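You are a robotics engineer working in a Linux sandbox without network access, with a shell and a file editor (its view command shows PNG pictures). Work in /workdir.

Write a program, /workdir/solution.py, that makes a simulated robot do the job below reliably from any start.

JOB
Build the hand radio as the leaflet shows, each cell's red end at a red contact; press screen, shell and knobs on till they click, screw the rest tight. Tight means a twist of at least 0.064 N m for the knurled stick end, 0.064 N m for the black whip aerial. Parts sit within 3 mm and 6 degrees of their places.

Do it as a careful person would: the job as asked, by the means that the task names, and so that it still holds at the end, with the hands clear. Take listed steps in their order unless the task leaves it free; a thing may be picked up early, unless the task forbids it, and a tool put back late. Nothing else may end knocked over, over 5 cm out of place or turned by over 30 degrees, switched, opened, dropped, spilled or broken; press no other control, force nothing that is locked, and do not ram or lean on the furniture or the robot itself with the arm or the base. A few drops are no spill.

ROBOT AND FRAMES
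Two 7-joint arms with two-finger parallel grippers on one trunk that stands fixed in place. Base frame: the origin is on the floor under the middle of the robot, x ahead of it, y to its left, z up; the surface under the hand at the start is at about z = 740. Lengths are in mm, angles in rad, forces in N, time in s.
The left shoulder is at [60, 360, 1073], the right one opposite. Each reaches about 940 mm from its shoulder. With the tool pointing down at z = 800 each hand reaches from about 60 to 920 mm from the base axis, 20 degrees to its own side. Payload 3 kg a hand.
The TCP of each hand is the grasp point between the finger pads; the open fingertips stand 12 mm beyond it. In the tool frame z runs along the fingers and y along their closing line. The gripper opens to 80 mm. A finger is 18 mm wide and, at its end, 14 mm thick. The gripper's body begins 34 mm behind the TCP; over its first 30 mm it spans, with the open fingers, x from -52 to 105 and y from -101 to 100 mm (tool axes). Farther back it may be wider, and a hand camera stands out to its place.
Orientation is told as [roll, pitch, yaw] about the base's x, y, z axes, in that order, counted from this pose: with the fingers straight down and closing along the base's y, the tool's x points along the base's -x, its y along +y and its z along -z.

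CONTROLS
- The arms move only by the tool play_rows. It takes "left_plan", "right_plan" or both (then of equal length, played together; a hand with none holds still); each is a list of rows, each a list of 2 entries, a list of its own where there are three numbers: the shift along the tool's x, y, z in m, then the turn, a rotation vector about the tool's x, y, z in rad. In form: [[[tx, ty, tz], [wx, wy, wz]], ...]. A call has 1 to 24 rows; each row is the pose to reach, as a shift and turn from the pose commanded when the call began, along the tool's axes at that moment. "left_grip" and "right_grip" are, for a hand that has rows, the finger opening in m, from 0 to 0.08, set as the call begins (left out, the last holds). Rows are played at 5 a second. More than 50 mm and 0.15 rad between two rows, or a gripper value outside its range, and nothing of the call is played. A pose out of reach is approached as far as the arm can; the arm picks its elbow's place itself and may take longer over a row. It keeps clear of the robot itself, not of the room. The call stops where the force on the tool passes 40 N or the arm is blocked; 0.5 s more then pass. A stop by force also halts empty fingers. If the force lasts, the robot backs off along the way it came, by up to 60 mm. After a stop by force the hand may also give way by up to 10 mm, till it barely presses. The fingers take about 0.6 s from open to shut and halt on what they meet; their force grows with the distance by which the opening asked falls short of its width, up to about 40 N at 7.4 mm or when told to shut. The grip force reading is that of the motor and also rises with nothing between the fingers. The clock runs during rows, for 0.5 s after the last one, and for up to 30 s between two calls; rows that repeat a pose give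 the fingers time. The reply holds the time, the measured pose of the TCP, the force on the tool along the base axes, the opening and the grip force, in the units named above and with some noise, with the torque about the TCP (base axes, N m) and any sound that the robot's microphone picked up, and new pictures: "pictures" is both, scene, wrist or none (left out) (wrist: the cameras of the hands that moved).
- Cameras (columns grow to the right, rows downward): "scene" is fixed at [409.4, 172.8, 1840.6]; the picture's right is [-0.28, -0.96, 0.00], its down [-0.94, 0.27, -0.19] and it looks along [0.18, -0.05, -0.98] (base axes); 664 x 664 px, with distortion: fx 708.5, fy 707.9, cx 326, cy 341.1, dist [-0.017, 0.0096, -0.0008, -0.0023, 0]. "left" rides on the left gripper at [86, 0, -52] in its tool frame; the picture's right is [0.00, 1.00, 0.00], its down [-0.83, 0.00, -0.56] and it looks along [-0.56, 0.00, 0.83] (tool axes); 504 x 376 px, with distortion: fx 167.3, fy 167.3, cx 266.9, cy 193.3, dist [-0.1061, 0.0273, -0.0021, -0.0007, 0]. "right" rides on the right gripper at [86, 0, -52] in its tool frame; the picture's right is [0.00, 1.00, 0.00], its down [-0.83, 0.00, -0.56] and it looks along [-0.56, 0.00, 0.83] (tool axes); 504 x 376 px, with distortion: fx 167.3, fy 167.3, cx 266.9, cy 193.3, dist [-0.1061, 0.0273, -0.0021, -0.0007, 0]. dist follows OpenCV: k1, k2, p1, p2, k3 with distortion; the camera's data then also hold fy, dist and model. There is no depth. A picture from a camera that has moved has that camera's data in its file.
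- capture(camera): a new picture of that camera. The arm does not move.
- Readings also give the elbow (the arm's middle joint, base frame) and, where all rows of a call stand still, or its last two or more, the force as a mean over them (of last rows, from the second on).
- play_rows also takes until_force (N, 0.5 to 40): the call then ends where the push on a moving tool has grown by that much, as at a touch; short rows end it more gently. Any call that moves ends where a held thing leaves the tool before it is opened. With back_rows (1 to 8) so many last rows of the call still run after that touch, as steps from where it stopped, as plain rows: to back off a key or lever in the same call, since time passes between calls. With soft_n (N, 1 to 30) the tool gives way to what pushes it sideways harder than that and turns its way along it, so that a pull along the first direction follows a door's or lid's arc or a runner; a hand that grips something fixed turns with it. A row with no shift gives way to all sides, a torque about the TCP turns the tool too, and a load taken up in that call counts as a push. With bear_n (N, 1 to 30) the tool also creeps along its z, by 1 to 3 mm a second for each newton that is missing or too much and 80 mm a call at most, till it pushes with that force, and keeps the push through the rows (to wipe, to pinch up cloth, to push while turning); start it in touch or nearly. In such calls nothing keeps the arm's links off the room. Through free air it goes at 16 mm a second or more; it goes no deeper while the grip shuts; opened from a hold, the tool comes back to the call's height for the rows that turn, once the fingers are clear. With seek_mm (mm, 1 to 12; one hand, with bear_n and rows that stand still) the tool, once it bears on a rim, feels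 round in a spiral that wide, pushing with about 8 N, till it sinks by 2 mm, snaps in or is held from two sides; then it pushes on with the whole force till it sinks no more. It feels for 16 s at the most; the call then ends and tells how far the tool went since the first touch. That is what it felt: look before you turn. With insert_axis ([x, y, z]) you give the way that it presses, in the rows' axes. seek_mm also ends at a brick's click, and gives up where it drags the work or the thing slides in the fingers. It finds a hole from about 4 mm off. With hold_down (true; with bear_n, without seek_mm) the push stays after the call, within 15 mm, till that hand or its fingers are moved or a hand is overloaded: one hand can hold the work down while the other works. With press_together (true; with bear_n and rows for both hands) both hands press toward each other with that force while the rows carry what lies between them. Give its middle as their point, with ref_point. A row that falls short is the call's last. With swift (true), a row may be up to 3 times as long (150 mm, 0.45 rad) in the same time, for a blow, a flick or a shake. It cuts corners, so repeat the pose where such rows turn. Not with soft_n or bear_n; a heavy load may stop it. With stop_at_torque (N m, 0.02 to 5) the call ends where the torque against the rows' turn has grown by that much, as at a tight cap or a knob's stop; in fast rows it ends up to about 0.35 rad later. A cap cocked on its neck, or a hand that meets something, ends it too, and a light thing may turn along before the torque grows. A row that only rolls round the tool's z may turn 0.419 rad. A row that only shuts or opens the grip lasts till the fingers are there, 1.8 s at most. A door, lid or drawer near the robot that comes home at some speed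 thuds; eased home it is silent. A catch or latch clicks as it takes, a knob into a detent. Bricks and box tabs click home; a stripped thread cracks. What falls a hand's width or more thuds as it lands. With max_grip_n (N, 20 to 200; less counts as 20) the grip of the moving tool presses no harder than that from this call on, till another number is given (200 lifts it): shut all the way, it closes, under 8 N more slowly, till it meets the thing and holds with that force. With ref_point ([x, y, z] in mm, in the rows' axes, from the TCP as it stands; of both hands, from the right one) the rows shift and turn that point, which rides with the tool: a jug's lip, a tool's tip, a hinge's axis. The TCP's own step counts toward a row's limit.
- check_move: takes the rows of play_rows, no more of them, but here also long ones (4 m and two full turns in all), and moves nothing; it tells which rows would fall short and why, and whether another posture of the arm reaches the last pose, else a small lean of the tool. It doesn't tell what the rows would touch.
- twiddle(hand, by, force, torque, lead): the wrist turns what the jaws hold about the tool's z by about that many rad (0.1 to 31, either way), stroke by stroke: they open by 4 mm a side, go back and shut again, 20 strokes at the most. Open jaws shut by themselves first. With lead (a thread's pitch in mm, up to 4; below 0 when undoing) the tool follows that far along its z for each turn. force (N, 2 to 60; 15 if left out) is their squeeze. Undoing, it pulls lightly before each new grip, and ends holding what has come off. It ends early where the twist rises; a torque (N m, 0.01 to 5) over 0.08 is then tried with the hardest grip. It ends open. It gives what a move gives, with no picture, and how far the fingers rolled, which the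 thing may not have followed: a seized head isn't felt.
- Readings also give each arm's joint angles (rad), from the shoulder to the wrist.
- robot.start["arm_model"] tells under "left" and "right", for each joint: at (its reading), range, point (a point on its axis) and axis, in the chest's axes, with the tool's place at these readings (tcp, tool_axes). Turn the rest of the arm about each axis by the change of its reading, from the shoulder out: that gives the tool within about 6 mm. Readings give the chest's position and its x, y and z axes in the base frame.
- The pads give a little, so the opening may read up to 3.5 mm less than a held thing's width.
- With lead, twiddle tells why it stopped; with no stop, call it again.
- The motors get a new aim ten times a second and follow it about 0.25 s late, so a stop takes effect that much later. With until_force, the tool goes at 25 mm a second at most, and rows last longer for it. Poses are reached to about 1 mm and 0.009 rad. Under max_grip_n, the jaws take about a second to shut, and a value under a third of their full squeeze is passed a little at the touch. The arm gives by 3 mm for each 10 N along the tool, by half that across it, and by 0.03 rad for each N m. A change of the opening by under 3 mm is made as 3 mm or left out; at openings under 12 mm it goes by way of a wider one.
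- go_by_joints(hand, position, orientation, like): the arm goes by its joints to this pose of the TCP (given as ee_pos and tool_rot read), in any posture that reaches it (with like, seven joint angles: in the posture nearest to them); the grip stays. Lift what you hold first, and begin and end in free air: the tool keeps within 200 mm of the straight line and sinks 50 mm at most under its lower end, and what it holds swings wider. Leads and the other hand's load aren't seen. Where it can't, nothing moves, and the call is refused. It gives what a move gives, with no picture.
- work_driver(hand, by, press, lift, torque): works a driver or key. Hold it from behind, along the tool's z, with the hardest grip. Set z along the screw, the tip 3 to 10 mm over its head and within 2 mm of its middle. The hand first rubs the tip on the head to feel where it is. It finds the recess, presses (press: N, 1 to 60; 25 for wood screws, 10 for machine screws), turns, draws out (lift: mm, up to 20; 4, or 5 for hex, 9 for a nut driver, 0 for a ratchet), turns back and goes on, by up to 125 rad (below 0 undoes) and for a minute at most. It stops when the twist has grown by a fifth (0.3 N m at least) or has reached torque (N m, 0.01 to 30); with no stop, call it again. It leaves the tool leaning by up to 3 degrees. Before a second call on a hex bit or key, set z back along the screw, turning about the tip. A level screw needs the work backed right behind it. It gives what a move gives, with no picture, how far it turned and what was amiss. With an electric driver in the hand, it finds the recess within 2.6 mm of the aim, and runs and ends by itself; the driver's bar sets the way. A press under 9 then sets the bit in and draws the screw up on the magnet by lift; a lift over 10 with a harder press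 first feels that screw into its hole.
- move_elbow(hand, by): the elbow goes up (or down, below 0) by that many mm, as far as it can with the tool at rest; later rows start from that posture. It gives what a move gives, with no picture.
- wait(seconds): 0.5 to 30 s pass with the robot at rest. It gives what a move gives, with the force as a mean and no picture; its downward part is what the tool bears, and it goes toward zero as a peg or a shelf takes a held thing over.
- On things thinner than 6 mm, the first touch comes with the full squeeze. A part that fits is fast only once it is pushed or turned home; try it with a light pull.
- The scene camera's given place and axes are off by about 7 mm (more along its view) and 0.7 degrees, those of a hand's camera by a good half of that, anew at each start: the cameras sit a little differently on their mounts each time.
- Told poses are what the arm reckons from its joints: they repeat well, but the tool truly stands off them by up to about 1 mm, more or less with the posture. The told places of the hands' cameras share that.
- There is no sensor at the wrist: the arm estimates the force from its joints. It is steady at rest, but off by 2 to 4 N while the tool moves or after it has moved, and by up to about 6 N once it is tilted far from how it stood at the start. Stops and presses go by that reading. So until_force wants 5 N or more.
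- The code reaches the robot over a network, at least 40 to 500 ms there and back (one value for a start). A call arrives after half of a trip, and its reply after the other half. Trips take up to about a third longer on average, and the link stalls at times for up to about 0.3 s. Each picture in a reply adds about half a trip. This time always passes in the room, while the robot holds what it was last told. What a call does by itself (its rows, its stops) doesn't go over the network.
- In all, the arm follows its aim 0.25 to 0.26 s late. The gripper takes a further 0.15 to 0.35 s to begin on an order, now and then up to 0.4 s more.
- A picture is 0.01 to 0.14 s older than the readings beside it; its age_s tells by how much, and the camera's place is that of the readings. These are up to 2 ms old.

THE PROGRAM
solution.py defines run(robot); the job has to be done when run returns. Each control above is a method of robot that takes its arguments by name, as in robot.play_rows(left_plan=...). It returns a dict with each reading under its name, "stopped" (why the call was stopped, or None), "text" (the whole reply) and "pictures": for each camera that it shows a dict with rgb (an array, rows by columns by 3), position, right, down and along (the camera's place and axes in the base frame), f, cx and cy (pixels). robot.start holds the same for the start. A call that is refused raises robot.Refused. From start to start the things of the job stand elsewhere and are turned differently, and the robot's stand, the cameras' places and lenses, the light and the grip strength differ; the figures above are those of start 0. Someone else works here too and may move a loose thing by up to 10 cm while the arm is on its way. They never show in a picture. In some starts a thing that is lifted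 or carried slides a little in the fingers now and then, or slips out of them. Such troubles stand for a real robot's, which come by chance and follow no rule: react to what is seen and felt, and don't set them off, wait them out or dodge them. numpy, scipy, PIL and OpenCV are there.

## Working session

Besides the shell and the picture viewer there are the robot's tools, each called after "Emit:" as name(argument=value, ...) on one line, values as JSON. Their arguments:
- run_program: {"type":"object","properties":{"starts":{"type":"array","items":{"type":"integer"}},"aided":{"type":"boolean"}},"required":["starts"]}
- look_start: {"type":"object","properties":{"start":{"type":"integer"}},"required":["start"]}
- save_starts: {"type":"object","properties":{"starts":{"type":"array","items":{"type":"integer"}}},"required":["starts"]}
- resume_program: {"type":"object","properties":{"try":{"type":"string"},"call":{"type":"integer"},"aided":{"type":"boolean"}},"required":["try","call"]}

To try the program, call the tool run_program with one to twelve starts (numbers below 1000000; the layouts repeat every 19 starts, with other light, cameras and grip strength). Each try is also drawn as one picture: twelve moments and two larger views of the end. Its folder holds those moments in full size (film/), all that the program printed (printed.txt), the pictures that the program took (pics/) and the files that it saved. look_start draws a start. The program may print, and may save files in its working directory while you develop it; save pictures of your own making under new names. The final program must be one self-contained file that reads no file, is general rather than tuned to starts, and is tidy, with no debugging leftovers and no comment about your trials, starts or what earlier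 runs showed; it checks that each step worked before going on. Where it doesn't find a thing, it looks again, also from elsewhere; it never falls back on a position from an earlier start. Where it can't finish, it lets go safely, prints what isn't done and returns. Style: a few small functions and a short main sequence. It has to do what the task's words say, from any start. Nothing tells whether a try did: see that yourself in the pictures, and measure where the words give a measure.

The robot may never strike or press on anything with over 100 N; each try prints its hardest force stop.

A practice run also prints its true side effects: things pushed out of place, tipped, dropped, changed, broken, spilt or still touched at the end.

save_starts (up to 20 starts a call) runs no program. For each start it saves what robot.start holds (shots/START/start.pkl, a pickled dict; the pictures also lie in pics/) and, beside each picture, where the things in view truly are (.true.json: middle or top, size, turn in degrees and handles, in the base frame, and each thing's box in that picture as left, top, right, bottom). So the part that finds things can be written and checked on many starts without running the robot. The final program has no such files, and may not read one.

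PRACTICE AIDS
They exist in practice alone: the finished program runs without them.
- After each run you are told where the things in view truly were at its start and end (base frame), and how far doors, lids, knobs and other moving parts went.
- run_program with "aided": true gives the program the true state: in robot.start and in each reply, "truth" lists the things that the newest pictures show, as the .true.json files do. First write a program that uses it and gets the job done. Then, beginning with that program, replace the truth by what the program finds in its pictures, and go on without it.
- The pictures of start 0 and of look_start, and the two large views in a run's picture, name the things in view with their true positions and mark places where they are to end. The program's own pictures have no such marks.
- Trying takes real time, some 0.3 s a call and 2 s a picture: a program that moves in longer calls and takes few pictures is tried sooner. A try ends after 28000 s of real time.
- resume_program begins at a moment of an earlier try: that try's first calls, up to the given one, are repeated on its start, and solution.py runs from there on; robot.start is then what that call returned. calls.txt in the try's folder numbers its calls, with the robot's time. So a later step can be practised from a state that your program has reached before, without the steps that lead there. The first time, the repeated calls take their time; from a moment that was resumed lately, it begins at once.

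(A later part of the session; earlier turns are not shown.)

```bash
cd /workdir; cat src/a_geom.py src/b_kit.py
```

```text
"""Builds the hand radio. Lengths are in mm, angles in rad, poses are 4 x 4 matrices."""
import contextlib
import itertools

import cv2
import numpy as np
from scipy.spatial import cKDTree
from scipy.spatial.transform import Rotation

cv2.setNumThreads(1)
X, Y, Z = np.eye(3)


def note(*words):  # DEV
    pass  # DEV


# ---------------------------------------------------------------- geometry

def pose(at=(0, 0, 0), turn=(0, 0, 0)):
    """A pose from a point and a rotation vector or matrix."""
    T = np.eye(4)
    turn = np.asarray(turn, float)
    T[:3, :3] = turn if turn.ndim == 2 else cv2.Rodrigues(turn)[0]
    T[:3, 3] = at
    return T


def turned(vector):
    return pose(turn=vector)


def inv(T):
    return pose(-T[:3, 3] @ T[:3, :3], T[:3, :3].T)


def apply(T, points):
    return np.asarray(points) @ T[:3, :3].T + T[:3, 3]


def rotvec(T):
    return Rotation.from_matrix(T[:3, :3]).as_rotvec()


def norm(v):
    return np.sqrt(np.sum(np.square(v), -1))


def cross(a, b):
    a, b = np.asarray(a), np.asarray(b)
    return a[..., [1, 2, 0]] * b[..., [2, 0, 1]] - a[..., [2, 0, 1]] * b[..., [1, 2, 0]]


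def unit(v):
    return v / (norm(v)[..., None] + 1e-12)


def swing(a, b):
    """The shortest turn that takes direction a to direction b."""
    axis = cross(a, b)
    return turned(unit(axis if norm(axis) > 1e-9 else cross(a, [.6, .8, .01]))
                  * np.arctan2(norm(axis), np.dot(a, b)))


def nudged(T, step):
    """T shifted by step[:3] and turned about its own origin by step[3:], in the outer axes."""
    return pose(T[:3, 3] + step[:3], turned(step[3:])[:3, :3] @ T[:3, :3])


def lean(T):
    """How far a pose's z stands off the vertical."""
    return np.arccos(min(1, abs(T[2, 2])))


def spread(a, b, gap):
    """Evenly spaced points between a and b."""
    n = max(1, int(round(norm(b - a) / gap)))
    return a + np.outer((np.arange(n) + .5) / n, b - a)


class Solid:
    """An upright convex prism or frustum."""

    def __init__(self, outline, z0, z1, colour, taper=1., is_round=False):
        outline = np.array(outline, float)
        middle, n = outline.mean(0), len(outline)
        self.low = np.c_[outline, np.full(n, z0)]
        self.high = np.c_[middle + (outline - middle) * taper, np.full(n, z1)]
        sides = unit(cross(np.roll(self.low, -1, 0) - self.low, self.high - self.low))
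        self.normals = np.r_[sides, [-Z, Z]]
        self.offsets = np.r_[np.sum(sides * self.low, 1), -z0, z1]
        self.colour, self.is_round = colour, is_round

    def edges(self, gap):
        """Rows of point, direction, the normals of both faces, and whether the edge is sharp."""
        n = len(self.low)
        for i in range(n):
            side, before = self.normals[i], self.normals[i - 1 if i else n - 1]
            for a, b, other in ((self.low[i], self.low[(i + 1) % n], -Z),
                                (self.high[i], self.high[(i + 1) % n], Z),
                                (self.low[i], self.high[i], before)):
                for p in spread(a, b, gap):
                    yield np.r_[p, unit(b - a), side, other, side @ other < .8]

    def skin(self, gap):
        """Rows of point and normal, all over the surface."""
        n = len(self.low)
        for i in range(n):
            j = (i + 1) % n
            for t in spread(np.zeros(1), np.ones(1), gap / norm(self.low[j] - self.low[i])):
                for p in spread(self.low[i] * (1 - t) + self.low[j] * t,
                                self.high[i] * (1 - t) + self.high[j] * t, gap):
                    yield np.r_[p, self.normals[i]]
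        for ring, normal in ((self.low, -Z), (self.high, Z)):
            lo, hi = ring.min(0), ring.max(0)
            for x, y in itertools.product(*(spread(lo[[k]], hi[[k]], gap)[:, 0] for k in (0, 1))):
                if self.holds(np.array([x, y, lo[2]]), .01):
                    yield np.r_[x, y, lo[2], normal]

    def holds(self, points, margin=0.):
        return np.all(points @ self.normals.T < self.offsets + margin, -1)


def box(sx, sy, z0, z1, colour, x=0., y=0., corner=0.):
    signs = np.array([(1, 1), (-1, 1), (-1, -1), (1, -1)])
    half = np.array([sx, sy]) / 2 - corner
    arcs = np.linspace(0, np.pi / 2, 4) if corner else [0.]
    return Solid([(x, y) + s * half + corner * np.array([np.cos(a + k * np.pi / 2), np.sin(a + k * np.pi / 2)])
                  for k, s in enumerate(signs) for a in arcs], z0, z1, colour)


def rod(diameter, z0, z1, colour, x=0., y=0., taper=1.):
    n = 20 if diameter > 10 else 12
    a = np.arange(n) * 2 * np.pi / n
    radius = diameter / (1 + np.cos(np.pi / n))
    return Solid(np.c_[x + radius * np.cos(a), y + radius * np.sin(a)], z0, z1, colour, taper, True)


class Shape:
    """A thing made of solids, with sample points on its edges (or only the top ones) and its surface."""

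    def __init__(self, *solids, gap=2.5, tops=False):
        self.solids = solids
        self.normals = np.vstack([s.normals for s in solids])
        self.offsets = np.concatenate([s.offsets for s in solids])
        self.firsts = np.cumsum([0] + [len(s.offsets) for s in solids[:-1]])
        edge = np.array([(*e, k) for k, s in enumerate(solids) for e in s.edges(gap) if not tops or e[11] > .99])
        self.palette = np.array([s.colour for s in solids])
        self.edge = edge[self.depth(edge[:, :3] + .02 * edge[:, 6:9] + .1 * edge[:, 9:12] * (not tops)) > 0]
        rim = self.edge[:, :3] - .6 * self.edge[:, 6:9] * [1, 1, 0] + .05 * self.edge[:, 9:12]
        self.edge = np.c_[self.edge, (self.depth(rim) < 0) & (np.abs(self.edge[:, 11]) > .99)]
        for s in solids:
            same = s.holds(rim) & (self.palette[self.edge[:, 13].astype(int)] == s.colour) & (self.edge[:, 14] > 0)
            self.edge, rim = self.edge[~same], rim[~same]
        skin, colours = map(np.array, zip(*((p, s.colour) for s in solids for p in s.skin(1.6 * gap))))
        bare = self.depth(skin[:, :3] + .05 * skin[:, 3:]) > 0
        self.skin, self.colours = skin[bare], colours[bare]
        self.corners = np.vstack([np.r_[s.low, s.high] for s in solids])
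        self.middle = (self.corners.min(0) + self.corners.max(0)) / 2
        self.size = np.ptp(self.corners, axis=0).max()
        dots = np.r_[self.edge[:, :3], self.skin[:, :3]]
        self.dots = dots[np.unique(np.round(dots / gap), axis=0, return_index=True)[1]]

    def depth(self, points):
        """About how far each point lies outside the shape; below 0 inside."""
        return np.maximum.reduceat(points @ self.normals.T - self.offsets, self.firsts, -1).min(-1)

    def hides(self, points, eye):
        """Whether the shape stands between each point and the eye."""
        rate = (eye - points) @ self.normals.T
        t = (self.offsets - .15 - points @ self.normals.T) / np.where(np.abs(rate) < 1e-9, 1e-9, rate)
        return np.any(np.maximum.reduceat(np.where(rate < 0, t, 0), self.firsts, 1).clip(0)
                      < np.minimum.reduceat(np.where(rate > -1e-9, t, 1), self.firsts, 1).clip(max=1), 1)

    def outline(self, T, eye):
        """The edge points in view from the eye, the outward direction across the edge, and the colour inside."""
        local, e = apply(inv(T), eye), self.edge
        side, cap = (np.sum((local - e[:, :3]) * e[:, k:k + 3], 1) > 0 for k in (6, 9))
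        cap &= e[:, 14] == 0
        e = np.c_[e, side ^ cap][np.where(e[:, 12] > 0, side | cap, side ^ cap)]
        e = e[~self.hides(e[:, :3], local)]
        across = unit(cross(local - e[:, :3], e[:, 3:6]))
        across *= np.sign(np.sum(across * (e[:, 6:9] + e[:, 9:12] * e[:, 15:]), 1))[:, None]
        return apply(T, e[:, :3]), across @ T[:3, :3].T, self.palette[e[:, 13].astype(int)]
from a_geom import *  # DEV


# ---------------------------------------------------------------- the kit
# Seats are told in the tray's frame: its origin is on the mat under the middle of the lower shell,
# x runs from the cells to the aerial, y to the left.

class Kind:
    """A sort of part: its shape, symmetry and ways to rest. It is gripped by its first solid, or else by a spare."""

    def __init__(self, name, shape, fold, rests, *spare, lifts=(0,)):
        self.name, self.shape, self.fold, self.lifts = name, shape, fold, lifts
        self.handles = shape.solids[0], *spare
        colour = max(sorted(set(shape.colours)), key=list(shape.colours).count)
        self.telltale = None if colour in ("steel", "silver", "khaki") else colour
        self.twins = [turned(Z * 2 * np.pi * k / fold) for k in range(fold)]
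        self.rests = [swing(unit(np.array(up, float)), Z) for up in rests]

    def apart(self, A, B):
        """About how far two poses of such a part lie from each other."""
        middle, turn = self.shape.middle, A[:3, :3].T @ B[:3, :3]
        cosine = turn[2, 2] if self.fold == ROUND else max(np.sum(turn * twin[:3, :3]) - 1 for twin in self.twins) / 2
        return norm(apply(A, middle) - apply(B, middle)) + np.arccos(np.clip(cosine, -1, 1)) * self.shape.size / 2


def gimbal(colour):
    return Kind(colour + " gimbal", Shape(
        box(43.6, 43.6, 0, 25, colour), rod(38, 25, 31.3, colour), rod(31, 31.3, 31.4, "any"),
        rod(6.5, 31.4, 38.4, "any"), rod(4, 38.4, 47.4, "steel"), gap=3), 4, [Z, X], rod(38, 25, 31.3, colour))


ROUND = 24
CELL = Kind("cell", Shape(rod(18, 0, 56.4, "teal"), rod(18, 56.4, 64, "red"), rod(14.5, -.1, 0, "any"),
                          rod(8, 64, 64.6, "any")), ROUND, [X])
SENDER = Kind("sender", Shape(box(15.6, 35.6, 0, 23.6, "steel"), rod(8, 23.6, 31.6, "brass"),
                              rod(5.8, 31.6, 40.4, "brass")), 2, [Z, X, Y, (.94, 0, -.34)], rod(7, 23.6, 40, "brass"))
SPEAKER = Kind("speaker", Shape(rod(17.8, 0, 17.5, "black"), rod(18, 15, 17.6, "steel")), ROUND, [Z, X, -Z])
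BOARD = Kind("board", Shape(box(14, 30, 1.4, 10.4, "any", x=13), box(62, 42, 0, 1.4, "green", corner=2.5),
                            box(6, 17.5, 1.4, 9.6, "black", x=-10)), 1, [Z], lifts=(0, 7))
SCREEN = Kind("screen", Shape(box(27.6, 39.6, 15, 24, "black"), box(14, 26, 0, 15, "black"),
                              box(23, 35, 24, 24.1, "mint")), 2, [Z, X, Y, (.9, 0, .43), (0, .9, .43), -Z],
              box(14, 26, 0, 15, "black"))
POT = Kind("pot", Shape(box(17.8, 21.8, 0, 21.6, "khaki"), rod(6, 23.5, 37, "steel"), rod(8.4, 21.6, 23.5, "steel"),
                        rod(6, 37, 42, "steel", taper=.4)), 2, [Z, X, Y], rod(6, 23.5, 37, "steel"))
RED_GIMBAL, BLUE_GIMBAL = gimbal("red"), gimbal("blue")
SHELL = Kind("upper shell", Shape(
    box(19.4, 12, 23.6, 40, "white", x=20.8), box(120.3, 176.3, 0, 23.6, "white", corner=9),
    box(29, 41, 23.6, 23.7, "any", x=-9), rod(13, 23.6, 23.7, "any", x=45),
    *(rod(d, 23.6, 23.7, "any", x, i * y) for d, x, y in ((39, 0, 50), (9, 42, 58)) for i in (1, -1)), gap=4), 1, [Z])
KNOB = Kind("knob", Shape(rod(19.9, 0, 13.9, "orange"), rod(6, -.1, 0, "bore"), gap=2), ROUND, [Z, X, -Z])
STICK = Kind("stick end", Shape(rod(11.5, 0, 17.1, "silver"), rod(4.4, -.1, 0, "bore"), gap=1.6), ROUND, [X, Z, -Z])
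AERIAL = Kind("aerial", Shape(
    rod(12.4, 46, 60, "black"), rod(12.4, 13, 46, "black"), rod(10.4, 0, 13, "any"),
    rod(12.4, 60, 77.5, "black", taper=.83), rod(10.3, 77.5, 81, "black", taper=.73)), ROUND, [Z, X],
    rod(12.4, 13, 60, "black"))

CLICKED, SCREWED = (SCREEN, SHELL, KNOB), (STICK, AERIAL)
DULL = [AERIAL, SCREEN, SPEAKER, SENDER, POT, POT, STICK, STICK]
STOCK = [SHELL, RED_GIMBAL, BLUE_GIMBAL, BOARD, CELL, CELL, KNOB, KNOB] + DULL

MAT = box(280, 780, -9, 0, "mat")
TABLE_Z = -9
TABLE = box(790, 1220, -40, TABLE_Z, "wood", x=-20, y=15)
LEAFLET = Shape(box(2, 420, 0, 297, "white"), gap=15)
LEAFLET_AT = pose((168, 0, -5), Y * np.pi / 6)
POCKETS = [(0, 50, 22.4, 22.4, 10.4, 12.6), (0, -50, 22.4, 22.4, 10.4, 12.6), (42, 58, 9.4, 11.4, 7.4, 11.6),
           (42, -58, 9.4, 11.4, 7.4, 11.6), (45, 0, 8.4, 18.4, 7.4, 12.5)]
SIGNS = list(itertools.product((1, -1), repeat=2))
BRACKETS = [box(*size, 4, top, "mark", x + i * (hx + 2.4 - size[0] / 2), y + j * (hy + 2.4 - size[1] / 2))
            for x, y, hx, hy, arm, top in POCKETS for i, j in SIGNS for size in ((arm, 2.4), (2.4, arm))]
GUARDS = [box(2.4, 6, 4, 16.5, "mark", -44 + i * 10.65, j * y) for i, j in SIGNS for y in (24.5, 72.5)]
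POSTS = [rod(6.7, 4, 8.5, "mark", 1.5 + i * 25.5, i * 14) for i in (1, -1)] + [rod(22.7, 4, 10.7, "mark", x=-43)]
MARKS = Shape(*BRACKETS, *GUARDS, *POSTS, tops=True)
TRAY = Shape(*MARKS.solids, box(120, 176, 0, 4, "grey", corner=8),
             *(box(3, 170, 4, 11.4, "grey", x=i * 58.5) for i in (1, -1)),
             *(box(114, 3, 4, 11.4, "grey", y=i * 86.5) for i in (1, -1)),
             *(box(12, 2.4, 4, 20, "grey", -44, i * y) for i in (1, -1) for y in (14.3, 82.7)),
             *(box(3, 10, 4, 16, "grey", x, i * y) for i in (1, -1) for x, y in ((55.5, 30), (-55.5, 59))),
             *(box(10, 3, 4, 16, "grey", 0, i * 83.5) for i in (1, -1)))
HOLDERS = Shape(*(box(4, 6, 0, 11, "wood", x + i * 11.5, 305 + j * 25) for x in (-61, -106) for i, j in SIGNS),
                *(rod(3, 0, 9, "black", -110, y) for y in (-172, -214)),
                *(box(8, 40, 0, 6, "wood", x=i * 64.5) for i in (1, -1)),
                *(box(30, 8, 0, 6, "wood", y=i * 92.5) for i in (1, -1)))


class Part:
    """One part, where it was last seen."""

    def __init__(self, kind, T, score):
        self.kind, self.T, self.score, self.seated = kind, T, score, False

    def overlaps(self, other):
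        return np.mean(other.kind.shape.depth(apply(inv(other.T) @ self.T, self.kind.shape.dots)) < 1) > .15

    @property
    def middle(self):
        return apply(self.T, self.kind.shape.middle)


class Bench:
    """What stands on the table."""

    def __init__(self, tray):
        self.tray, self.leaflet, self.parts = tray, tray @ LEAFLET_AT, []
        self.scene, self.clues = None, []

    def lose(self, part):
        """Forgets where a part is, and keeps the spot under it as a clue."""
        self.parts.remove(part)
        self.clues.append(np.r_[part.middle[:2], self.ground(part.middle) + 9])

    def loose(self):
        return [part for part in self.parts if not part.seated]

    def missing(self):
        kinds = list(STOCK)
        for part in self.parts:
            kinds.remove(part.kind)
        return kinds

    def ground(self, points, margin=0.):
        """The height of the mat or the table under each point."""
        p = np.abs(apply(inv(self.tray), points)[..., :2])
        return self.tray[2, 3] + np.where(np.all(p < MAT.low[0, :2] + margin, -1), 0, TABLE_Z)

    def hover(self, shape, T, shifts=np.zeros(3)):
        """How far a thing, at each of the shifts, is above the ground under it."""
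        points = apply(T, shape.dots)
        low = points[np.argsort(points[:, 2])[:np.sum(points[:, 2] < points[:, 2].min() - TABLE_Z)]]
        points = low[::len(low) // 60 + 1] + shifts[..., None, :]
        return np.min(points[..., 2] - self.ground(points, -1), -1)

    def perch(self, spot, radius):
        """How high above the mat the radio reaches around a spot."""
        points = np.vstack([apply(T, shape.dots) for shape, T in [(TRAY, self.tray), *self.seated()]])
        return np.max(points[norm((points - spot)[:, :2]) < radius, 2] - self.tray[2, 3], initial=0)

    def seated(self):
        return [(part.kind.shape, part.T) for part in self.parts if part.seated]

    def from_leaflet(self, points):
        p = apply(inv(self.leaflet), points)
        return np.maximum(-p[..., 0] - 1, np.maximum(np.abs(p[..., 1]) - 210, p[..., 2] - 297))

    def room(self, points):
        """The distance of each point from the leaflet, the walls, and the ground with what may yet stand on it."""
        unknown = max((kind.shape.corners[:, 2].max() for kind in self.missing()), default=0)
        walls = np.min(TABLE.low[0, :2] + 25 - apply(inv(self.tray), points)[..., :2], -1)
        return np.min([points[..., 2] - self.ground(points, 1.5) - unknown, self.from_leaflet(points) - 4, walls], 0)

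    def table(self, gap):
        """A grid of points a little above the table, the mat and the radio, and which of them are not too far out."""
        x, y = np.meshgrid(*(np.arange(a, b, gap) for a, b in zip(TABLE.low[2, :2], TABLE.low[0, :2])), indexing="ij")
        points = apply(self.tray, np.stack([x, y, 0 * x], -1))
        points[..., 2] = self.ground(points) + 9
        over = (np.abs(x) < 62) & (np.abs(y) < 90)
        points[over, 2] += [.7 * self.perch(point, 8) for point in points[over]]
        return points, (self.from_leaflet(points) > 8) & (x < 300) & (np.abs(y - 15) < 590)

    def things(self, but=None):
        """The shapes and poses of all that stands up from the mat and the table."""
        fixed = [(TRAY, self.tray), (HOLDERS, self.tray), (LEAFLET, self.leaflet)]
        return fixed + [(part.kind.shape, part.T) for part in self.parts if part is not but]

    def neighbours(self, point, but=None):
        return [(shape, T) for shape, T in self.things(but)
                if norm(apply(T, shape.middle) - point) < 65 + shape.size / 2]

    def cloud(self, but=None):
        return np.vstack([apply(T, shape.dots) for shape, T in self.things(but)])
```

```bash
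cd /workdir; cat src/g_job.py; cat devrun.py
```

```text
from f_find import *  # DEV


# ---------------------------------------------------------------- taking and putting down

def checkpoint(state, tag):  # DEV
    pass  # DEV


def state(arm, home, tag, reply):  # DEV
    note(tag, (arm.tool - home)[:3, 3], arm.force, "w", arm.opening, str(reply["stopped"])[:90].split("hand): ")[-1][:45], [w for w in reply["text"].split("\n") if not w.startswith(("left", "right", "ch", "cl", "stopped"))])  # DEV


def settle(arm, goal):
    """Goes the last bit to a pose, and makes up for what the arm stops short."""
    arm.line(goal)
    arm.line(goal @ inv(arm.tool) @ arm.aim)


def sag(arm, view):
    """How much farther out of the fingers than thought a view shows the held part, and the share of edges met."""
    view, give = View(view.picture, arm.mount, np.eye(4), arm.opening), np.array([.01, .4, 3, 1e-3, 1e-3, 1e-3])
    fits = [fit(arm.held.kind.shape, pose(Z * z) @ arm.hold, [view], give, (2, 1.5, 1.2)) for z in (0, 3, -3, 6)]
    T, share = max(fits, key=lambda f: f[1] - .015 * abs(f[0][2, 3] - arm.hold[2, 3]))
    return T[2, 3] - arm.hold[2, 3], share


def check_hold(arm, view):
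    """Makes sure that the held part still sits in the fingers as it was gripped."""
    (before, fitted), (now, share) = arm.first_seen, sag(arm, view)
    note("hold", arm.opening - arm.width, "sag", now - before, "share", share, "of", fitted)  # DEV
    if abs(arm.opening - arm.width) > 1.5 or share < .5 * fitted or abs(now - before) > 1.8:
        raise Trouble(f"the {arm.held.kind.name} has slid in the fingers")


def grasp(plan):
    """Grips a part as planned."""
    part, arm, bench = plan.part, plan.arm, plan.arm.bench
    cloud, goal = bench.cloud(part), part.T @ inv(plan.hold)
    note("plan", part.kind.name, arm.side, plan.cost, inv(plan.hold)[:3, 3], lean(goal), lean(plan.goal @ inv(plan.hold)), lean(plan.goal))  # DEV
    stroke = next((s for s in (22, 16, 11, 8) if hand_clearance(bench, goal, cloud, plan.width, s)[0] > 1.5), 6)
    arm.travel(pose(Z * HOVER) @ goal)
    view = arm.look(grip=plan.width + stroke)
    shift, share = drift(view, [(part.kind.shape, part.T)], bench.neighbours(part.middle, part))
    note("pick", part.kind.name, arm.side, "stroke", stroke, "drift", shift, share)  # DEV
    if share < .22:
        raise Trouble(f"the {part.kind.name} is not under the hand")
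    part.T, goal = pose(shift) @ part.T, pose(shift) @ goal
    arm.line(goal, until_force=8)
    note("at grip", (inv(goal) @ arm.tool)[:3, 3], rotvec(inv(goal) @ arm.tool) * 1000)  # DEV
    if arm.tool[2, 3] > goal[2, 3] + 2.5:
        raise Trouble(f"the fingers met something beside the {part.kind.name}")
    hold = pose((inv(arm.tool) @ part.T - plan.hold)[:3, 3] * [1, 0, 1]) @ plan.hold
    view = arm.look(grip=0, max_grip_n=45)
    if not -3.5 < arm.opening - plan.width < 1.5:
        if arm.opening < 3:
            bench.lose(part)
        arm.play([arm.aim], grip=plan.width + stroke)
        raise Trouble(f"the fingers did not shut on the {part.kind.name} as they should")
    arm.held, arm.hold, arm.width = part, hold, arm.opening
    arm.first_seen = sag(arm, view)
    note("gripped", arm.opening, "of", plan.width, *arm.first_seen)  # DEV


def lift(arm, **options):
    return arm.line(pose(Z * HOVER) @ arm.aim, **options)


def carry(arm, goal):
    """Lifts the gripped part and brings it over a goal; gives the view from there."""
    if lift(arm)["stopped"]:
        raise Trouble(f"the {arm.held.kind.name} did not come free")
    arm.travel(pose(Z * HOVER) @ goal @ inv(arm.hold))
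    view = arm.look()
    check_hold(arm, view)
    return view


def let_go(arm, stroke):
    """Opens the fingers a little and lifts the hand clear."""
    arm.held = None
    arm.play([arm.aim], grip=arm.width + stroke)
    arm.relax()
    lift(arm)


def set_down(arm, goal, slack=0.):
    """Lowers the held part onto the mat or the table and lets go; it may hang lower than thought by the slack."""
    part, home = arm.held, goal @ inv(arm.hold)
    arm.line(pose(Z * (5 + slack)) @ home)
    state(arm, home, "set", arm.line(pose(-Z * (1 + slack)) @ home, step=2, until_force=5))
    let_go(arm, 10)
    part.T = on_ground(part.kind, part.T, part.middle, arm.bench)


def put_aside(arm):
    """Sets the held part down on a free spot, tilted as it is."""
    part, bench = arm.held, arm.bench
    for spot, spin in itertools.product(free_spots(bench, part), sorted(SPINS - np.pi, key=abs)):
        goal = pose(spot, Z * spin) @ pose(-part.middle) @ part.T
        goal = pose(-Z * bench.hover(part.kind.shape, goal)) @ goal
        tool, cloud = goal @ inv(arm.hold), bench.cloud(part)
        if reach_costs(arm, [tool], cloud)[0] < 1 and hand_clearance(bench, pose(Z * 2) @ tool, cloud, arm.width, 10) > 0:
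            arm.travel(pose(Z * HOVER) @ tool)
            return set_down(arm, goal, slack=12)
    raise Trouble(f"there is no place for the {part.kind.name}")


def free_hands(arms):
    """Lifts the hands clear and puts down what they hold."""
    for arm in arms:
        arm.relax()
        if arm.tool[2, 3] < arm.bench.tray[2, 3] + 130 and lift(arm, until_force=15)["stopped"] and arm.held:
            let_go(arm, 5)
        if arm.held:
            put_aside(arm)


def plan_relief(part, arms):
    """A plan to set a part down in a better way or, where it is hemmed in, to move a loose neighbour away."""
    near = [other for other in arms[0].bench.loose() if norm(other.middle - part.middle) < 150]
    for mover in sorted(near, key=lambda other: norm(other.middle - part.middle)):
        if mover is not part:
            locate(mover, arms)
        plan = plan_rest(mover, arms)
        if plan:
            return plan
    raise Trouble(f"there is no way to take the {part.kind.name}")


def set_right(part, goal, arms):
    """Measures a part and sets things right till it can be taken to its goal; gives the plan for that."""
    for _ in range(6):
        locate(part, arms)
        plan = plan_seat(part, goal, arms)
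        if plan:
            return plan
        plan = plan_relief(part, arms)
        grasp(plan)
        carry(plan.arm, plan.goal)
        set_down(plan.arm, plan.goal)
    raise Trouble(f"the {part.kind.name} could not be set right")


# ---------------------------------------------------------------- building

TIGHT = .09  # N m
TRIES, PATIENCE = 8, 4500  # for each seat, and s in all


class Seat:
    """A part's place in the radio, how far above it the way in begins, and the push that takes the part home."""

    def __init__(self, kind, at, depth, push, turn=(0, 0, 0)):
        self.kind, self.T, self.depth, self.push = kind, pose(at, turn), depth, push
        self.part, self.clicked = None, False


def radio_seats():
    """The seats in the order of the leaflet."""
    return [*(Seat(CELL, (-44, y + 32.3, 16.5), 14, 15, X * np.pi / 2) for y in (48.5, -48.5)),
            Seat(SENDER, (45, 0, 4.7), 8, 8), Seat(SPEAKER, (-43, 0, 4.7), 6.5, 8), Seat(BOARD, (1.5, 0, 9), 8, 8),
            Seat(SCREEN, (-8.6, 0, 10.6), 10, 25), *(Seat(POT, (42, y, 4.7), 7.5, 8) for y in (58, -58)),
            Seat(RED_GIMBAL, (0, 50, 5), 8.5, 8), Seat(BLUE_GIMBAL, (0, -50, 5), 8.5, 8),
            Seat(SHELL, (0, 0, 11.9), 25, 30), *(Seat(KNOB, (42, y, 36.6), 11, 25) for y in (58, -58)),
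            *(Seat(STICK, (0, y, 44.3), 9, 8) for y in (50, -50)), Seat(AERIAL, (45, 0, 37.5), 9, 8)]


def radio_drift(view, bench, part, T):
    """By how much a view shows the radio shifted from where it is known to be, with a part at T in the way."""
    seated = [(shape, at) for shape, at in bench.seated() if at is not part.T]
    if any(shape is SHELL.shape for shape, _ in seated):
        return drift(view, seated, [(part.kind.shape, T)])[0]
    return drift(view, [(MARKS, bench.tray)], seated + [(part.kind.shape, T)])[0]


def insert(arm, seat, home):
    """Lowers the held part into its seat, feeling for the seat if it meets a rim."""
    sunk = home[2, 3] + (5.3 if seat.kind in SCREWED else 2.8)
    state(arm, home, "down", arm.line(pose(Z * (home[2, 3] - 3 - arm.aim[2, 3])) @ arm.aim, step=2, until_force=6))
    for width in (3, 5):
        if arm.tool[2, 3] > sunk:
            touch = arm.tool[2, 3]
            state(arm, home, "seek", arm.play([arm.aim], bear_n=seat.push, seek_mm=width))
            arm.relax()
            if seat.kind in SCREWED and arm.tool[2, 3] < touch - 3:
                return
    if arm.tool[2, 3] > sunk:
        raise Trouble(f"the {seat.kind.name} did not go in")


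def press(arm, seat, home):
    """Pushes the held part home; gives whether it has clicked, if it should."""
    state(arm, home, "push", arm.play([arm.aim] * 6, bear_n=seat.push))
    if seat.kind in CLICKED and not arm.clicked:
        state(arm, home, "push", arm.play([arm.aim] * 15, bear_n=30))
    seat.clicked |= arm.clicked
    return seat.clicked or seat.kind not in CLICKED


def screw(arm, home):
    """Turns the part that the hand has set on a thread; gives whether it got tight."""
    state(arm, home, "push", arm.play([arm.aim] * 3, bear_n=5))
    arm.held = None
    arm.relax()
    for _ in range(4):
        reply = arm.read(arm.robot.twiddle(hand=arm.side, by=20, lead=.7, torque=TIGHT))
        state(arm, home, "twiddle", reply)  # DEV
        if reply["stopped"]:
            break
    arm.relax()
    return "torque asked" in str(reply["stopped"])


def confirm(part, goal, view, arms):
    """Makes sure from a view, or else from a closer look, that a part sits at its goal."""
    bench, shape = arms[0].bench, part.kind.shape
    shown = pose(radio_drift(view, bench, part, goal)) @ goal
    others = bench.neighbours(goal[:3, 3], part)
    T, share = fit(shape, shown, [view], np.array([1, 1, 2, .03, .03, .03]), others=others)
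    note("seated", part.kind.name, apply(T, shape.middle) - apply(shown, shape.middle), part.kind.apart(T, shown), share)  # DEV
    part.T, part.seated = goal, False
    if share < .42 or part.kind.apart(T, shown) > 2.5:
        locate(part, arms)
        if part.kind.apart(part.T, goal) > 3.5:
            raise Trouble(f"the {part.kind.name} is not in its place")
    part.T, part.seated = goal, True


def fit_part(seat, arms):
    """Brings the nearest part of its kind to a seat and makes it fast."""
    bench = arms[0].bench
    goal = bench.tray @ seat.T
    part = min((part for part in bench.loose() if part.kind is seat.kind), key=lambda p: norm(p.middle - goal[:3, 3]))
    plan = set_right(part, goal, arms)
    arm = plan.arm
    arm.clicked = False
    grasp(plan)
    if part.kind.apart(part.T, goal) < 5.5:
        home = pose(Z * (goal[2, 3] - part.T[2, 3])) @ arm.tool
    else:
        view = carry(arm, plan.goal)
        home = pose(radio_drift(view, bench, part, part.T)) @ plan.goal @ inv(arm.hold)
        note("aim", (home - plan.goal @ inv(arm.hold))[:3, 3])  # DEV
        checkpoint((arms, SEATS), "hover" + seat.kind.name)  # DEV
        settle(arm, pose(Z * (seat.depth + 3)) @ home)
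    insert(arm, seat, home)
    fast = screw(arm, home) if seat.kind in SCREWED else press(arm, seat, home)
    let_go(arm, 6)
    confirm(part, goal, arm.look(), arms)
    if not fast:
        part.seated = False
        raise Trouble(f"the {seat.kind.name} is not fast yet")
    seat.part = part


def review(seats, arms):
    """Makes sure that the parts in the open radio are still in their seats."""
    bench = arms[0].bench
    for side in (1, -1):
        mine = [seat for seat in seats if seat.part and (seat.T[1, 3] >= 0) == (side > 0)]
        view = mine and look_at(nearest_arm(arms, bench.tray[:3, 3]), apply(bench.tray, (0, 32 * side, 20)), 60,
                                near=125, along=-Z)
        for seat in mine:
            part, seat.part = seat.part, None
            confirm(part, part.T, view, arms)
            seat.part = part


def build(seats, arms):
    """Fills the seats in their order; after trouble it takes stock and tries again."""
    troubles, shaken = [], False
    while seat := next((seat for seat in seats if not seat.part), None):
        try:
            if shaken:
                free_hands(arms)
            keep_track(arms)
            if seat.kind is SHELL or shaken and seat.kind not in (KNOB, *SCREWED):
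                review(seats, arms)
            shaken = False
            fit_part(seat, arms)
            checkpoint((arms, seats), "done" + seat.kind.name)  # DEV
        except (Trouble, arms[0].robot.Refused) as trouble:
            note("TROUBLE", trouble)  # DEV
            troubles, shaken = troubles + [seat], True
            if troubles.count(seat) == TRIES or max(arm.clock for arm in arms) > PATIENCE:
                raise
            print(f"Trying again: {trouble}.")


def run(robot):
    seats, arms = radio_seats(), []
    globals()["SEATS"] = seats  # DEV
    try:
        arms = set_up(robot)
        get_bearings(arms)
        checkpoint((arms, seats), "bearings")  # DEV
        build(seats, arms)
    except (Trouble, robot.Refused) as trouble:
        print(f"Stopped: {trouble}.")
    with contextlib.suppress(Trouble, robot.Refused):
        free_hands(arms)
    for arm in arms:
        arm.park()
    undone = [seat.kind.name for seat in seats if not seat.part]
    print("Not fitted: " + ", ".join(undone) + "." if undone else "The radio is built.")
"""dev harness: call counter, trace, checkpoints"""
import os,sys,time,pickle,json,traceback,glob,io
sys.path[:0]=['/workdir','/workdir/src']
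import numpy as np
np.set_printoptions(precision=2,suppress=True,linewidth=220)
import b_kit
KINDS={k.name:k for k in b_kit.STOCK}
def fmt(w):
    if isinstance(w,(float,np.floating)): return f'{w:.3g}' if abs(w)<100 else f'{w:.1f}'
    return str(w)
class Proxy:
    def __init__(s,robot):
        s.r=robot; s.start=robot.start; s.Refused=robot.Refused; s.n=0; s.f=open('trace.txt','w',buffering=1); s.last=robot.start; s.truth={}; s.t0=time.time()
    def note(s,*w): print(f'#{s.n}',*map(fmt,w),file=s.f)
    def __getattr__(s,name):
        if name.startswith('__'): raise AttributeError(name)
        def call(**k):
            if time.time()-s.t0>80*60: raise TimeoutError('dev wall limit')
            try: r=getattr(s.r,name)(**k)
            except s.Refused as e:
                print(f'  {s.n+1} {name} REFUSED {e}',file=s.f); raise
            s.n+=1; s.last=r if 'clock' in r else s.last
            side=k.get('hand') or ('left' if 'left_plan' in k else 'right' if 'right_plan' in k else 'left')
            o={a:(np.round(b,4).tolist() if not isinstance(b,str) else b) for a,b in k.items() if a not in('left_plan','right_plan','like','position','orientation','hand')}
            pl=k.get(side+'_plan'); mv=f'{len(pl)}x{np.array(pl[-1][0])*1000}' if pl else ''
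            extra=[l for l in r.get('text','').split('\n') if l and not l.startswith(('left_','right_','chest','clock')) and 'joints allow a turn' not in l]
            try: print(f"  {s.n} t{r['clock']:.0f} {name[:5]} {side[0]} {mv} {o or ''} -> {np.array(r[side+'_ee_pos'])} F{np.array(r[side+'_contact_force'])} w{r[side+'_gripper_width']} {r['stopped'] or ''} {extra}",file=s.f)
            except KeyError: print(f'  {s.n} {name}',file=s.f)
            return r
        return call
class P(pickle.Pickler):
    def persistent_id(s,o):
        if isinstance(o,Proxy): return 'robot'
        if isinstance(o,b_kit.Kind): return 'k:'+o.name
class U(pickle.Unpickler):
    def persistent_load(s,i): return s.robot if i=='robot' else KINDS[i[2:]]
def save(px,state,tag):
    P(open(f'ck_{px.n}_{tag.replace(" ","")}.pkl','wb')).dump(dict(state=state,n=px.n,clock=px.last['clock'])); px.note('CHECKPOINT',tag,'wall',time.time()-px.t0,'cpu',time.process_time())
def load(path,px=None):
    u=U(open(path,'rb')); u.robot=px; return u.load()
def resume(px):
    c=px.start['clock']
    if c<.01: return None
    tr=open('/workdir/resume.txt').read().split()
    f=[f for t in tr[::2] for f in glob.glob(f'/workdir/runs/{t}/ck_{tr[1]}_*.pkl')][0]
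    d=load(f,px); px.n=d['n']; px.note('resumed',f,d['clock'],c); return d['state']
def hook(px):
    for name,m in list(sys.modules.items()):
        if getattr(m,'__file__',None) and '/workdir/src/' in m.__file__:
            m.note=px.note; m.checkpoint=lambda state,tag: save(px,state,tag); m.PX=px
```

```bash
cd /workdir; cat src/f_find.py
```

```text
from e_plan import *  # DEV


# ---------------------------------------------------------------- looking about

LOOKOUTS = [(-250, 140), (-230, 350), (-60, 400), (70, 380), (130, 270), (-80, 190), (60, 110)]
SURE, LIKELY = .28, .17


def set_up(robot):
    """Both arms, at a bench as first guessed from the mat."""
    bench = Bench(pose((700, 0, 740 - TABLE_Z)))
    left, right = arms = [Arm(robot, side, bench) for side in ("left", "right")]
    left.other, right.other = right, left
    views = [View(picture, camera_pose(picture)) for picture in robot.start["pictures"].values()]
    tray, eye = find_mat(views, 740), np.array(robot.start["pictures"]["scene"]["position"])
    if tray is None:
        for arm in arms:
            arm.choose_home(eye)
            arm.park()
        picture = robot.capture(camera="scene")["pictures"]["scene"]
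        tray = find_mat(views + [View(picture, camera_pose(picture))] + [arm.look() for arm in arms], 740)
    if tray is None:
        raise Trouble("the mat was not found")
    bench.tray, bench.leaflet = tray, tray @ LEAFLET_AT
    for arm in arms:
        arm.choose_home(eye)
    return arms


def look_at(arm, target, radius, **wishes):
    arm.travel(*viewpoint(arm, target, radius, **wishes))
    return arm.look()


def tray_views(arm, near):
    """Views of the tray with the hand turned and tilted in several ways."""
    middle, views = apply(arm.bench.tray, 10 * Z), []
    way = middle - arm.chain.points[0]
    for spin, tilt in ((-1.5, 0), (0, .55), (0, 0), (1.5, 0))[::1 if arm.side == "left" else -1]:
        like = turned(Z * (np.arctan2(way[1], way[0]) + spin)) @ turned(-Y * tilt) @ DOWN
        views.append(look_at(arm, middle, near * .42, like=like, near=near, firm=3))
    return views


def tune(arm, views, distant):
    """Finds from views of the empty tray how the camera sits on the hand and how the arm's reckoning is off."""
    tray, mount, share = calibrate(views, arm.bench.tray, distant)
    note("tune", arm.side, tray[:3, 3], rotvec(tray)[2], (inv(arm.mount) @ mount)[:3, 3], share)  # DEV
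    if share < .45:
        raise Trouble("the lower shell was not found")
    if arm.side == "left":
        arm.bench.tray = tray
    back = pose(arm.bench.tray[:3, 3] - tray[:3, 3])
    arm.mount, arm.bias, arm.tool, arm.aim = mount, arm.bias @ inv(back), back @ arm.tool, back @ arm.aim
    for view in views + distant:
        view.tool = back @ view.tool
        view.camera = view.tool @ mount


def scan(arm, spots):
    """Views from above some spots of the tray's frame, told for the left arm."""
    views, bench = [], arm.bench
    for x, y in spots:
        at = apply(bench.tray, (x, y if arm.side == "left" else -y, 130))
        poses = [pose(at, -Y * tilt) @ DOWN for tilt in (0, .2, .4, .6)]
        for T, q, cramp in zip(poses, *arm.chain.solve(poses)):
            if cramp < 1 and hand_clearance(bench, T, bench.cloud(), 80) > 12:
                with contextlib.suppress(Trouble):
                    arm.travel(T, q)
                    views.append(arm.look())
                break
    return views


def nearest_arm(arms, point):
    """The arm that reaches a point with most ease."""
    return min(arms, key=lambda arm: abs(norm(point - arm.chain.points[0]) - 620) + .15 * norm(point - arm.tool[:3, 3]))


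def inspect(arms, target, radius, count, but=None, seen=()):
    """Close views of a ball from different sides."""
    arm, views = nearest_arm(arms, target), []
    for _ in range(count):
        rays = [unit(target - view.eye) for view in [*seen, *views]]
        views.append(look_at(arm, target, radius, seen=rays, but=but, near=max(90, 1.7 * radius)))
    return views


def best_of(parts):
    return max(parts, key=lambda part: part.score)


def match_any(kind, spot, views, bench, but=None):
    """The best fit of a part near a spot, at rest in a usual way or else tumbled."""
    found = match(kind, spot, views, bench, but)
    if found.score < 1.2 * SURE or bench.perch(spot, kind.shape.size / 2):
        found = best_of([found, match(kind, spot, views, bench, but, tumbled_guesses)])
    return found


def identify(kind, spot, views, arms, search):
    """The missing part that best fits what lies at a spot; where the views leave doubt, the hand looks closer."""
    bench = arms[0].bench
    found = match(kind, spot, [] if kind in DULL else views, bench)
    if found.score < SURE:
        with contextlib.suppress(Trouble):
            close = inspect(arms, spot, kind.shape.size / 2 + 16, 2)
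            kinds = [k for k in dict.fromkeys(bench.missing()) if k is kind or {k, kind} <= set(DULL)]
            found = best_of(search(k, spot, close, bench) for k in kinds)
            if found.score < 1.5 * SURE and norm((found.middle - spot)[:2]) > 6:
                found = best_of([found, *(match(k, found.middle, close, bench) for k in kinds)])
    note("identify", kind.name, spot, [(found.kind.name, round(float(found.score), 2))])  # DEV
    return found


def admit(parts, least, bench):
    """Adds to the known parts those that are missing, fit at least so well and clash with none; gives how many."""
    count = len(bench.parts)
    for part in sorted(parts, key=lambda part: -part.score):
        if part.score > least and part.kind in bench.missing() and not any(map(part.overlaps, bench.parts)):
            bench.parts.append(part)
    return len(bench.parts) - count


def take_stock(views, arms, least=SURE, search=match):
    """Finds in some views the parts that are not known yet, if they fit at least so well."""
    bench = arms[0].bench
    survey, tried = Survey(views, bench), {kind.telltale: [] for kind in STOCK}
    for kind in dict.fromkeys(bench.missing()):
        misses = 0
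        while kind in bench.missing() and misses < 4:
            spot = survey.spot(kind, tried[kind.telltale])
            if spot is None:
                break
            tried[kind.telltale].append(spot)
            if admit([identify(kind, spot, views, arms, search)], least, bench):
                survey.explain(bench.parts[-1].kind.shape, bench.parts[-1].T)
            else:
                misses += 1


def search_bench(arms):
    """Looks all over the bench from new places till no part is missing; parts in doubt are sought anew."""
    bench = arms[0].bench
    for shift, least, search in ((35, SURE, match), (-35, SURE, match_any), (0, LIKELY, match_any)):
        if bench.missing():
            views = [view for arm in arms for view in scan(arm, np.add(LOOKOUTS, (-20, shift)))]
            bench.parts = [part for part in bench.parts if part.seated or search is match or part.score > 1.2 * SURE]
            take_stock(views, arms, least, search)


def get_bearings(arms):
    """Finds the tray, the leaflet and all parts, and tunes both cameras."""
    bench, views = arms[0].bench, {}
    for arm in arms:
        views[arm] = tray_views(arm, 175), scan(arm, LOOKOUTS)
        tune(arm, *views[arm])
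    everything = [view for near, distant in views.values() for view in near + distant]
    bench.leaflet = find_leaflet(everything, bench)
    take_stock(everything, arms)
    for arm, (near, distant) in views.items():
        tune(arm, near + tray_views(arm, 110), distant)
    search_bench(arms)
    bench.scene = aligned(scene_view(arms), bench)


def scene_view(arms):
    """The scene camera's view of the bench, with both arms out of the way."""
    for arm in arms:
        arm.park()
    picture, last = arms[0].robot.capture(camera="scene")["pictures"]["scene"], arms[0].bench.scene
    return View(picture, last.camera if last else camera_pose(picture))


def hollowness(part, views, end):
    """For each view that faces one end (1 or -1) of a round part: how much darker than its rim the middle shows."""
    shape = part.kind.shape
    centre, normal = apply(part.T, Z * shape.middle[2] * (1 + end)), part.T[:3, 2] * end
    ring = np.c_[np.cos(SPINS), np.sin(SPINS), 0 * SPINS] @ part.T[:3, :3].T
    shades = [[np.log(view.colours(centre + ring * r).mean(1) + 10) for r in (.8, shape.corners[:, 0].max() * .72)]
              for view in views if unit(view.eye - centre) @ normal > .45 and view.shows(centre)]
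    return [np.median(rim) - np.mean(middle) for middle, rim in shades]


def find_bore(part, views, arms):
    """Turns a knob's or stick end's pose over if its bore is at the other end."""
    for end in (1, -1):
        if part.T[2, 2] * end > -.3 and not hollowness(part, views, end):
            ray = unit(-part.T[:3, 2] * end - .6 * Z)
            views = views + [look_at(nearest_arm(arms, part.middle), part.middle, 16, near=80, but=part, along=ray)]
    part.T = judge(part.kind, part.T, views, arms[0].bench, part).T
    top, foot = (np.mean(hollowness(part, views, end) or .25) for end in (1, -1))
    note("bore", part.kind.name, lean(part.T), *(np.array(hollowness(part, views, end)) for end in (1, -1)))  # DEV
    if top > foot:
        part.T = part.T @ pose(2 * part.kind.shape.middle * Z, X * np.pi)


def locate(part, arms):
    """Measures a loose part from close by; one that is not there is lost."""
    bench, kind = arms[0].bench, part.kind
    views = inspect(arms, part.middle, kind.shape.size / 2 + 6, 2, but=part)
    found = judge(kind, part.T, views, bench, part)
    if found.score < 1.2 * SURE:
        search = match_any if bench.perch(part.middle, kind.shape.size / 2) else match
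        found = best_of([found, search(kind, part.middle, views, bench, part)])
    note("locate", kind.name, found.score, found.middle, kind.apart(found.T, part.T), lean(found.T))  # DEV
    if found.score < LIKELY:
        bench.lose(part)
        raise Trouble(f"the {kind.name} is not where it was")
    part.T, part.score = found.T, max(part.score, found.score)
    if kind in (STICK, KNOB):
        find_bore(part, views, arms)


def find_lost(spots, arms):
    """Looks for lost parts at some spots, and then all over."""
    bench, doubtful = arms[0].bench, []
    for spot in spots:
        with contextlib.suppress(Trouble):
            kinds = list(dict.fromkeys(bench.missing()))
            views = kinds and inspect(arms, spot, max(kind.shape.size for kind in kinds) / 2 + 16, 3)
            found = [match_any(kind, spot, views, bench) for kind in kinds]
            note("lost", [(p.kind.name, round(float(p.score), 2), p.middle, p.T[2, :3]) for p in found]) if found else 0  # DEV
            admit(found, SURE, bench)
            doubtful += found
    admit(doubtful, LIKELY, bench)
    search_bench(arms)


def keep_track(arms):
    """Finds the parts again that were lost or have moved since the scene camera's last view."""
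    bench, view = arms[0].bench, scene_view(arms)
    change = changes(bench.scene, view)
    for part in bench.loose():
        if lookup(change, view.project(apply(part.T, part.kind.shape.dots))).mean() > .15:
            note("stirred", part.kind.name, lookup(change, view.project(apply(part.T, part.kind.shape.dots))).mean())  # DEV
            with contextlib.suppress(Trouble):
                locate(part, arms)
    if bench.missing():
        find_lost(changed_spots(change, view, bench) + bench.clues, arms)
    bench.scene, bench.clues = view, []
    if bench.missing():
        raise Trouble(f"the {bench.missing()[0].name} was not found")
```

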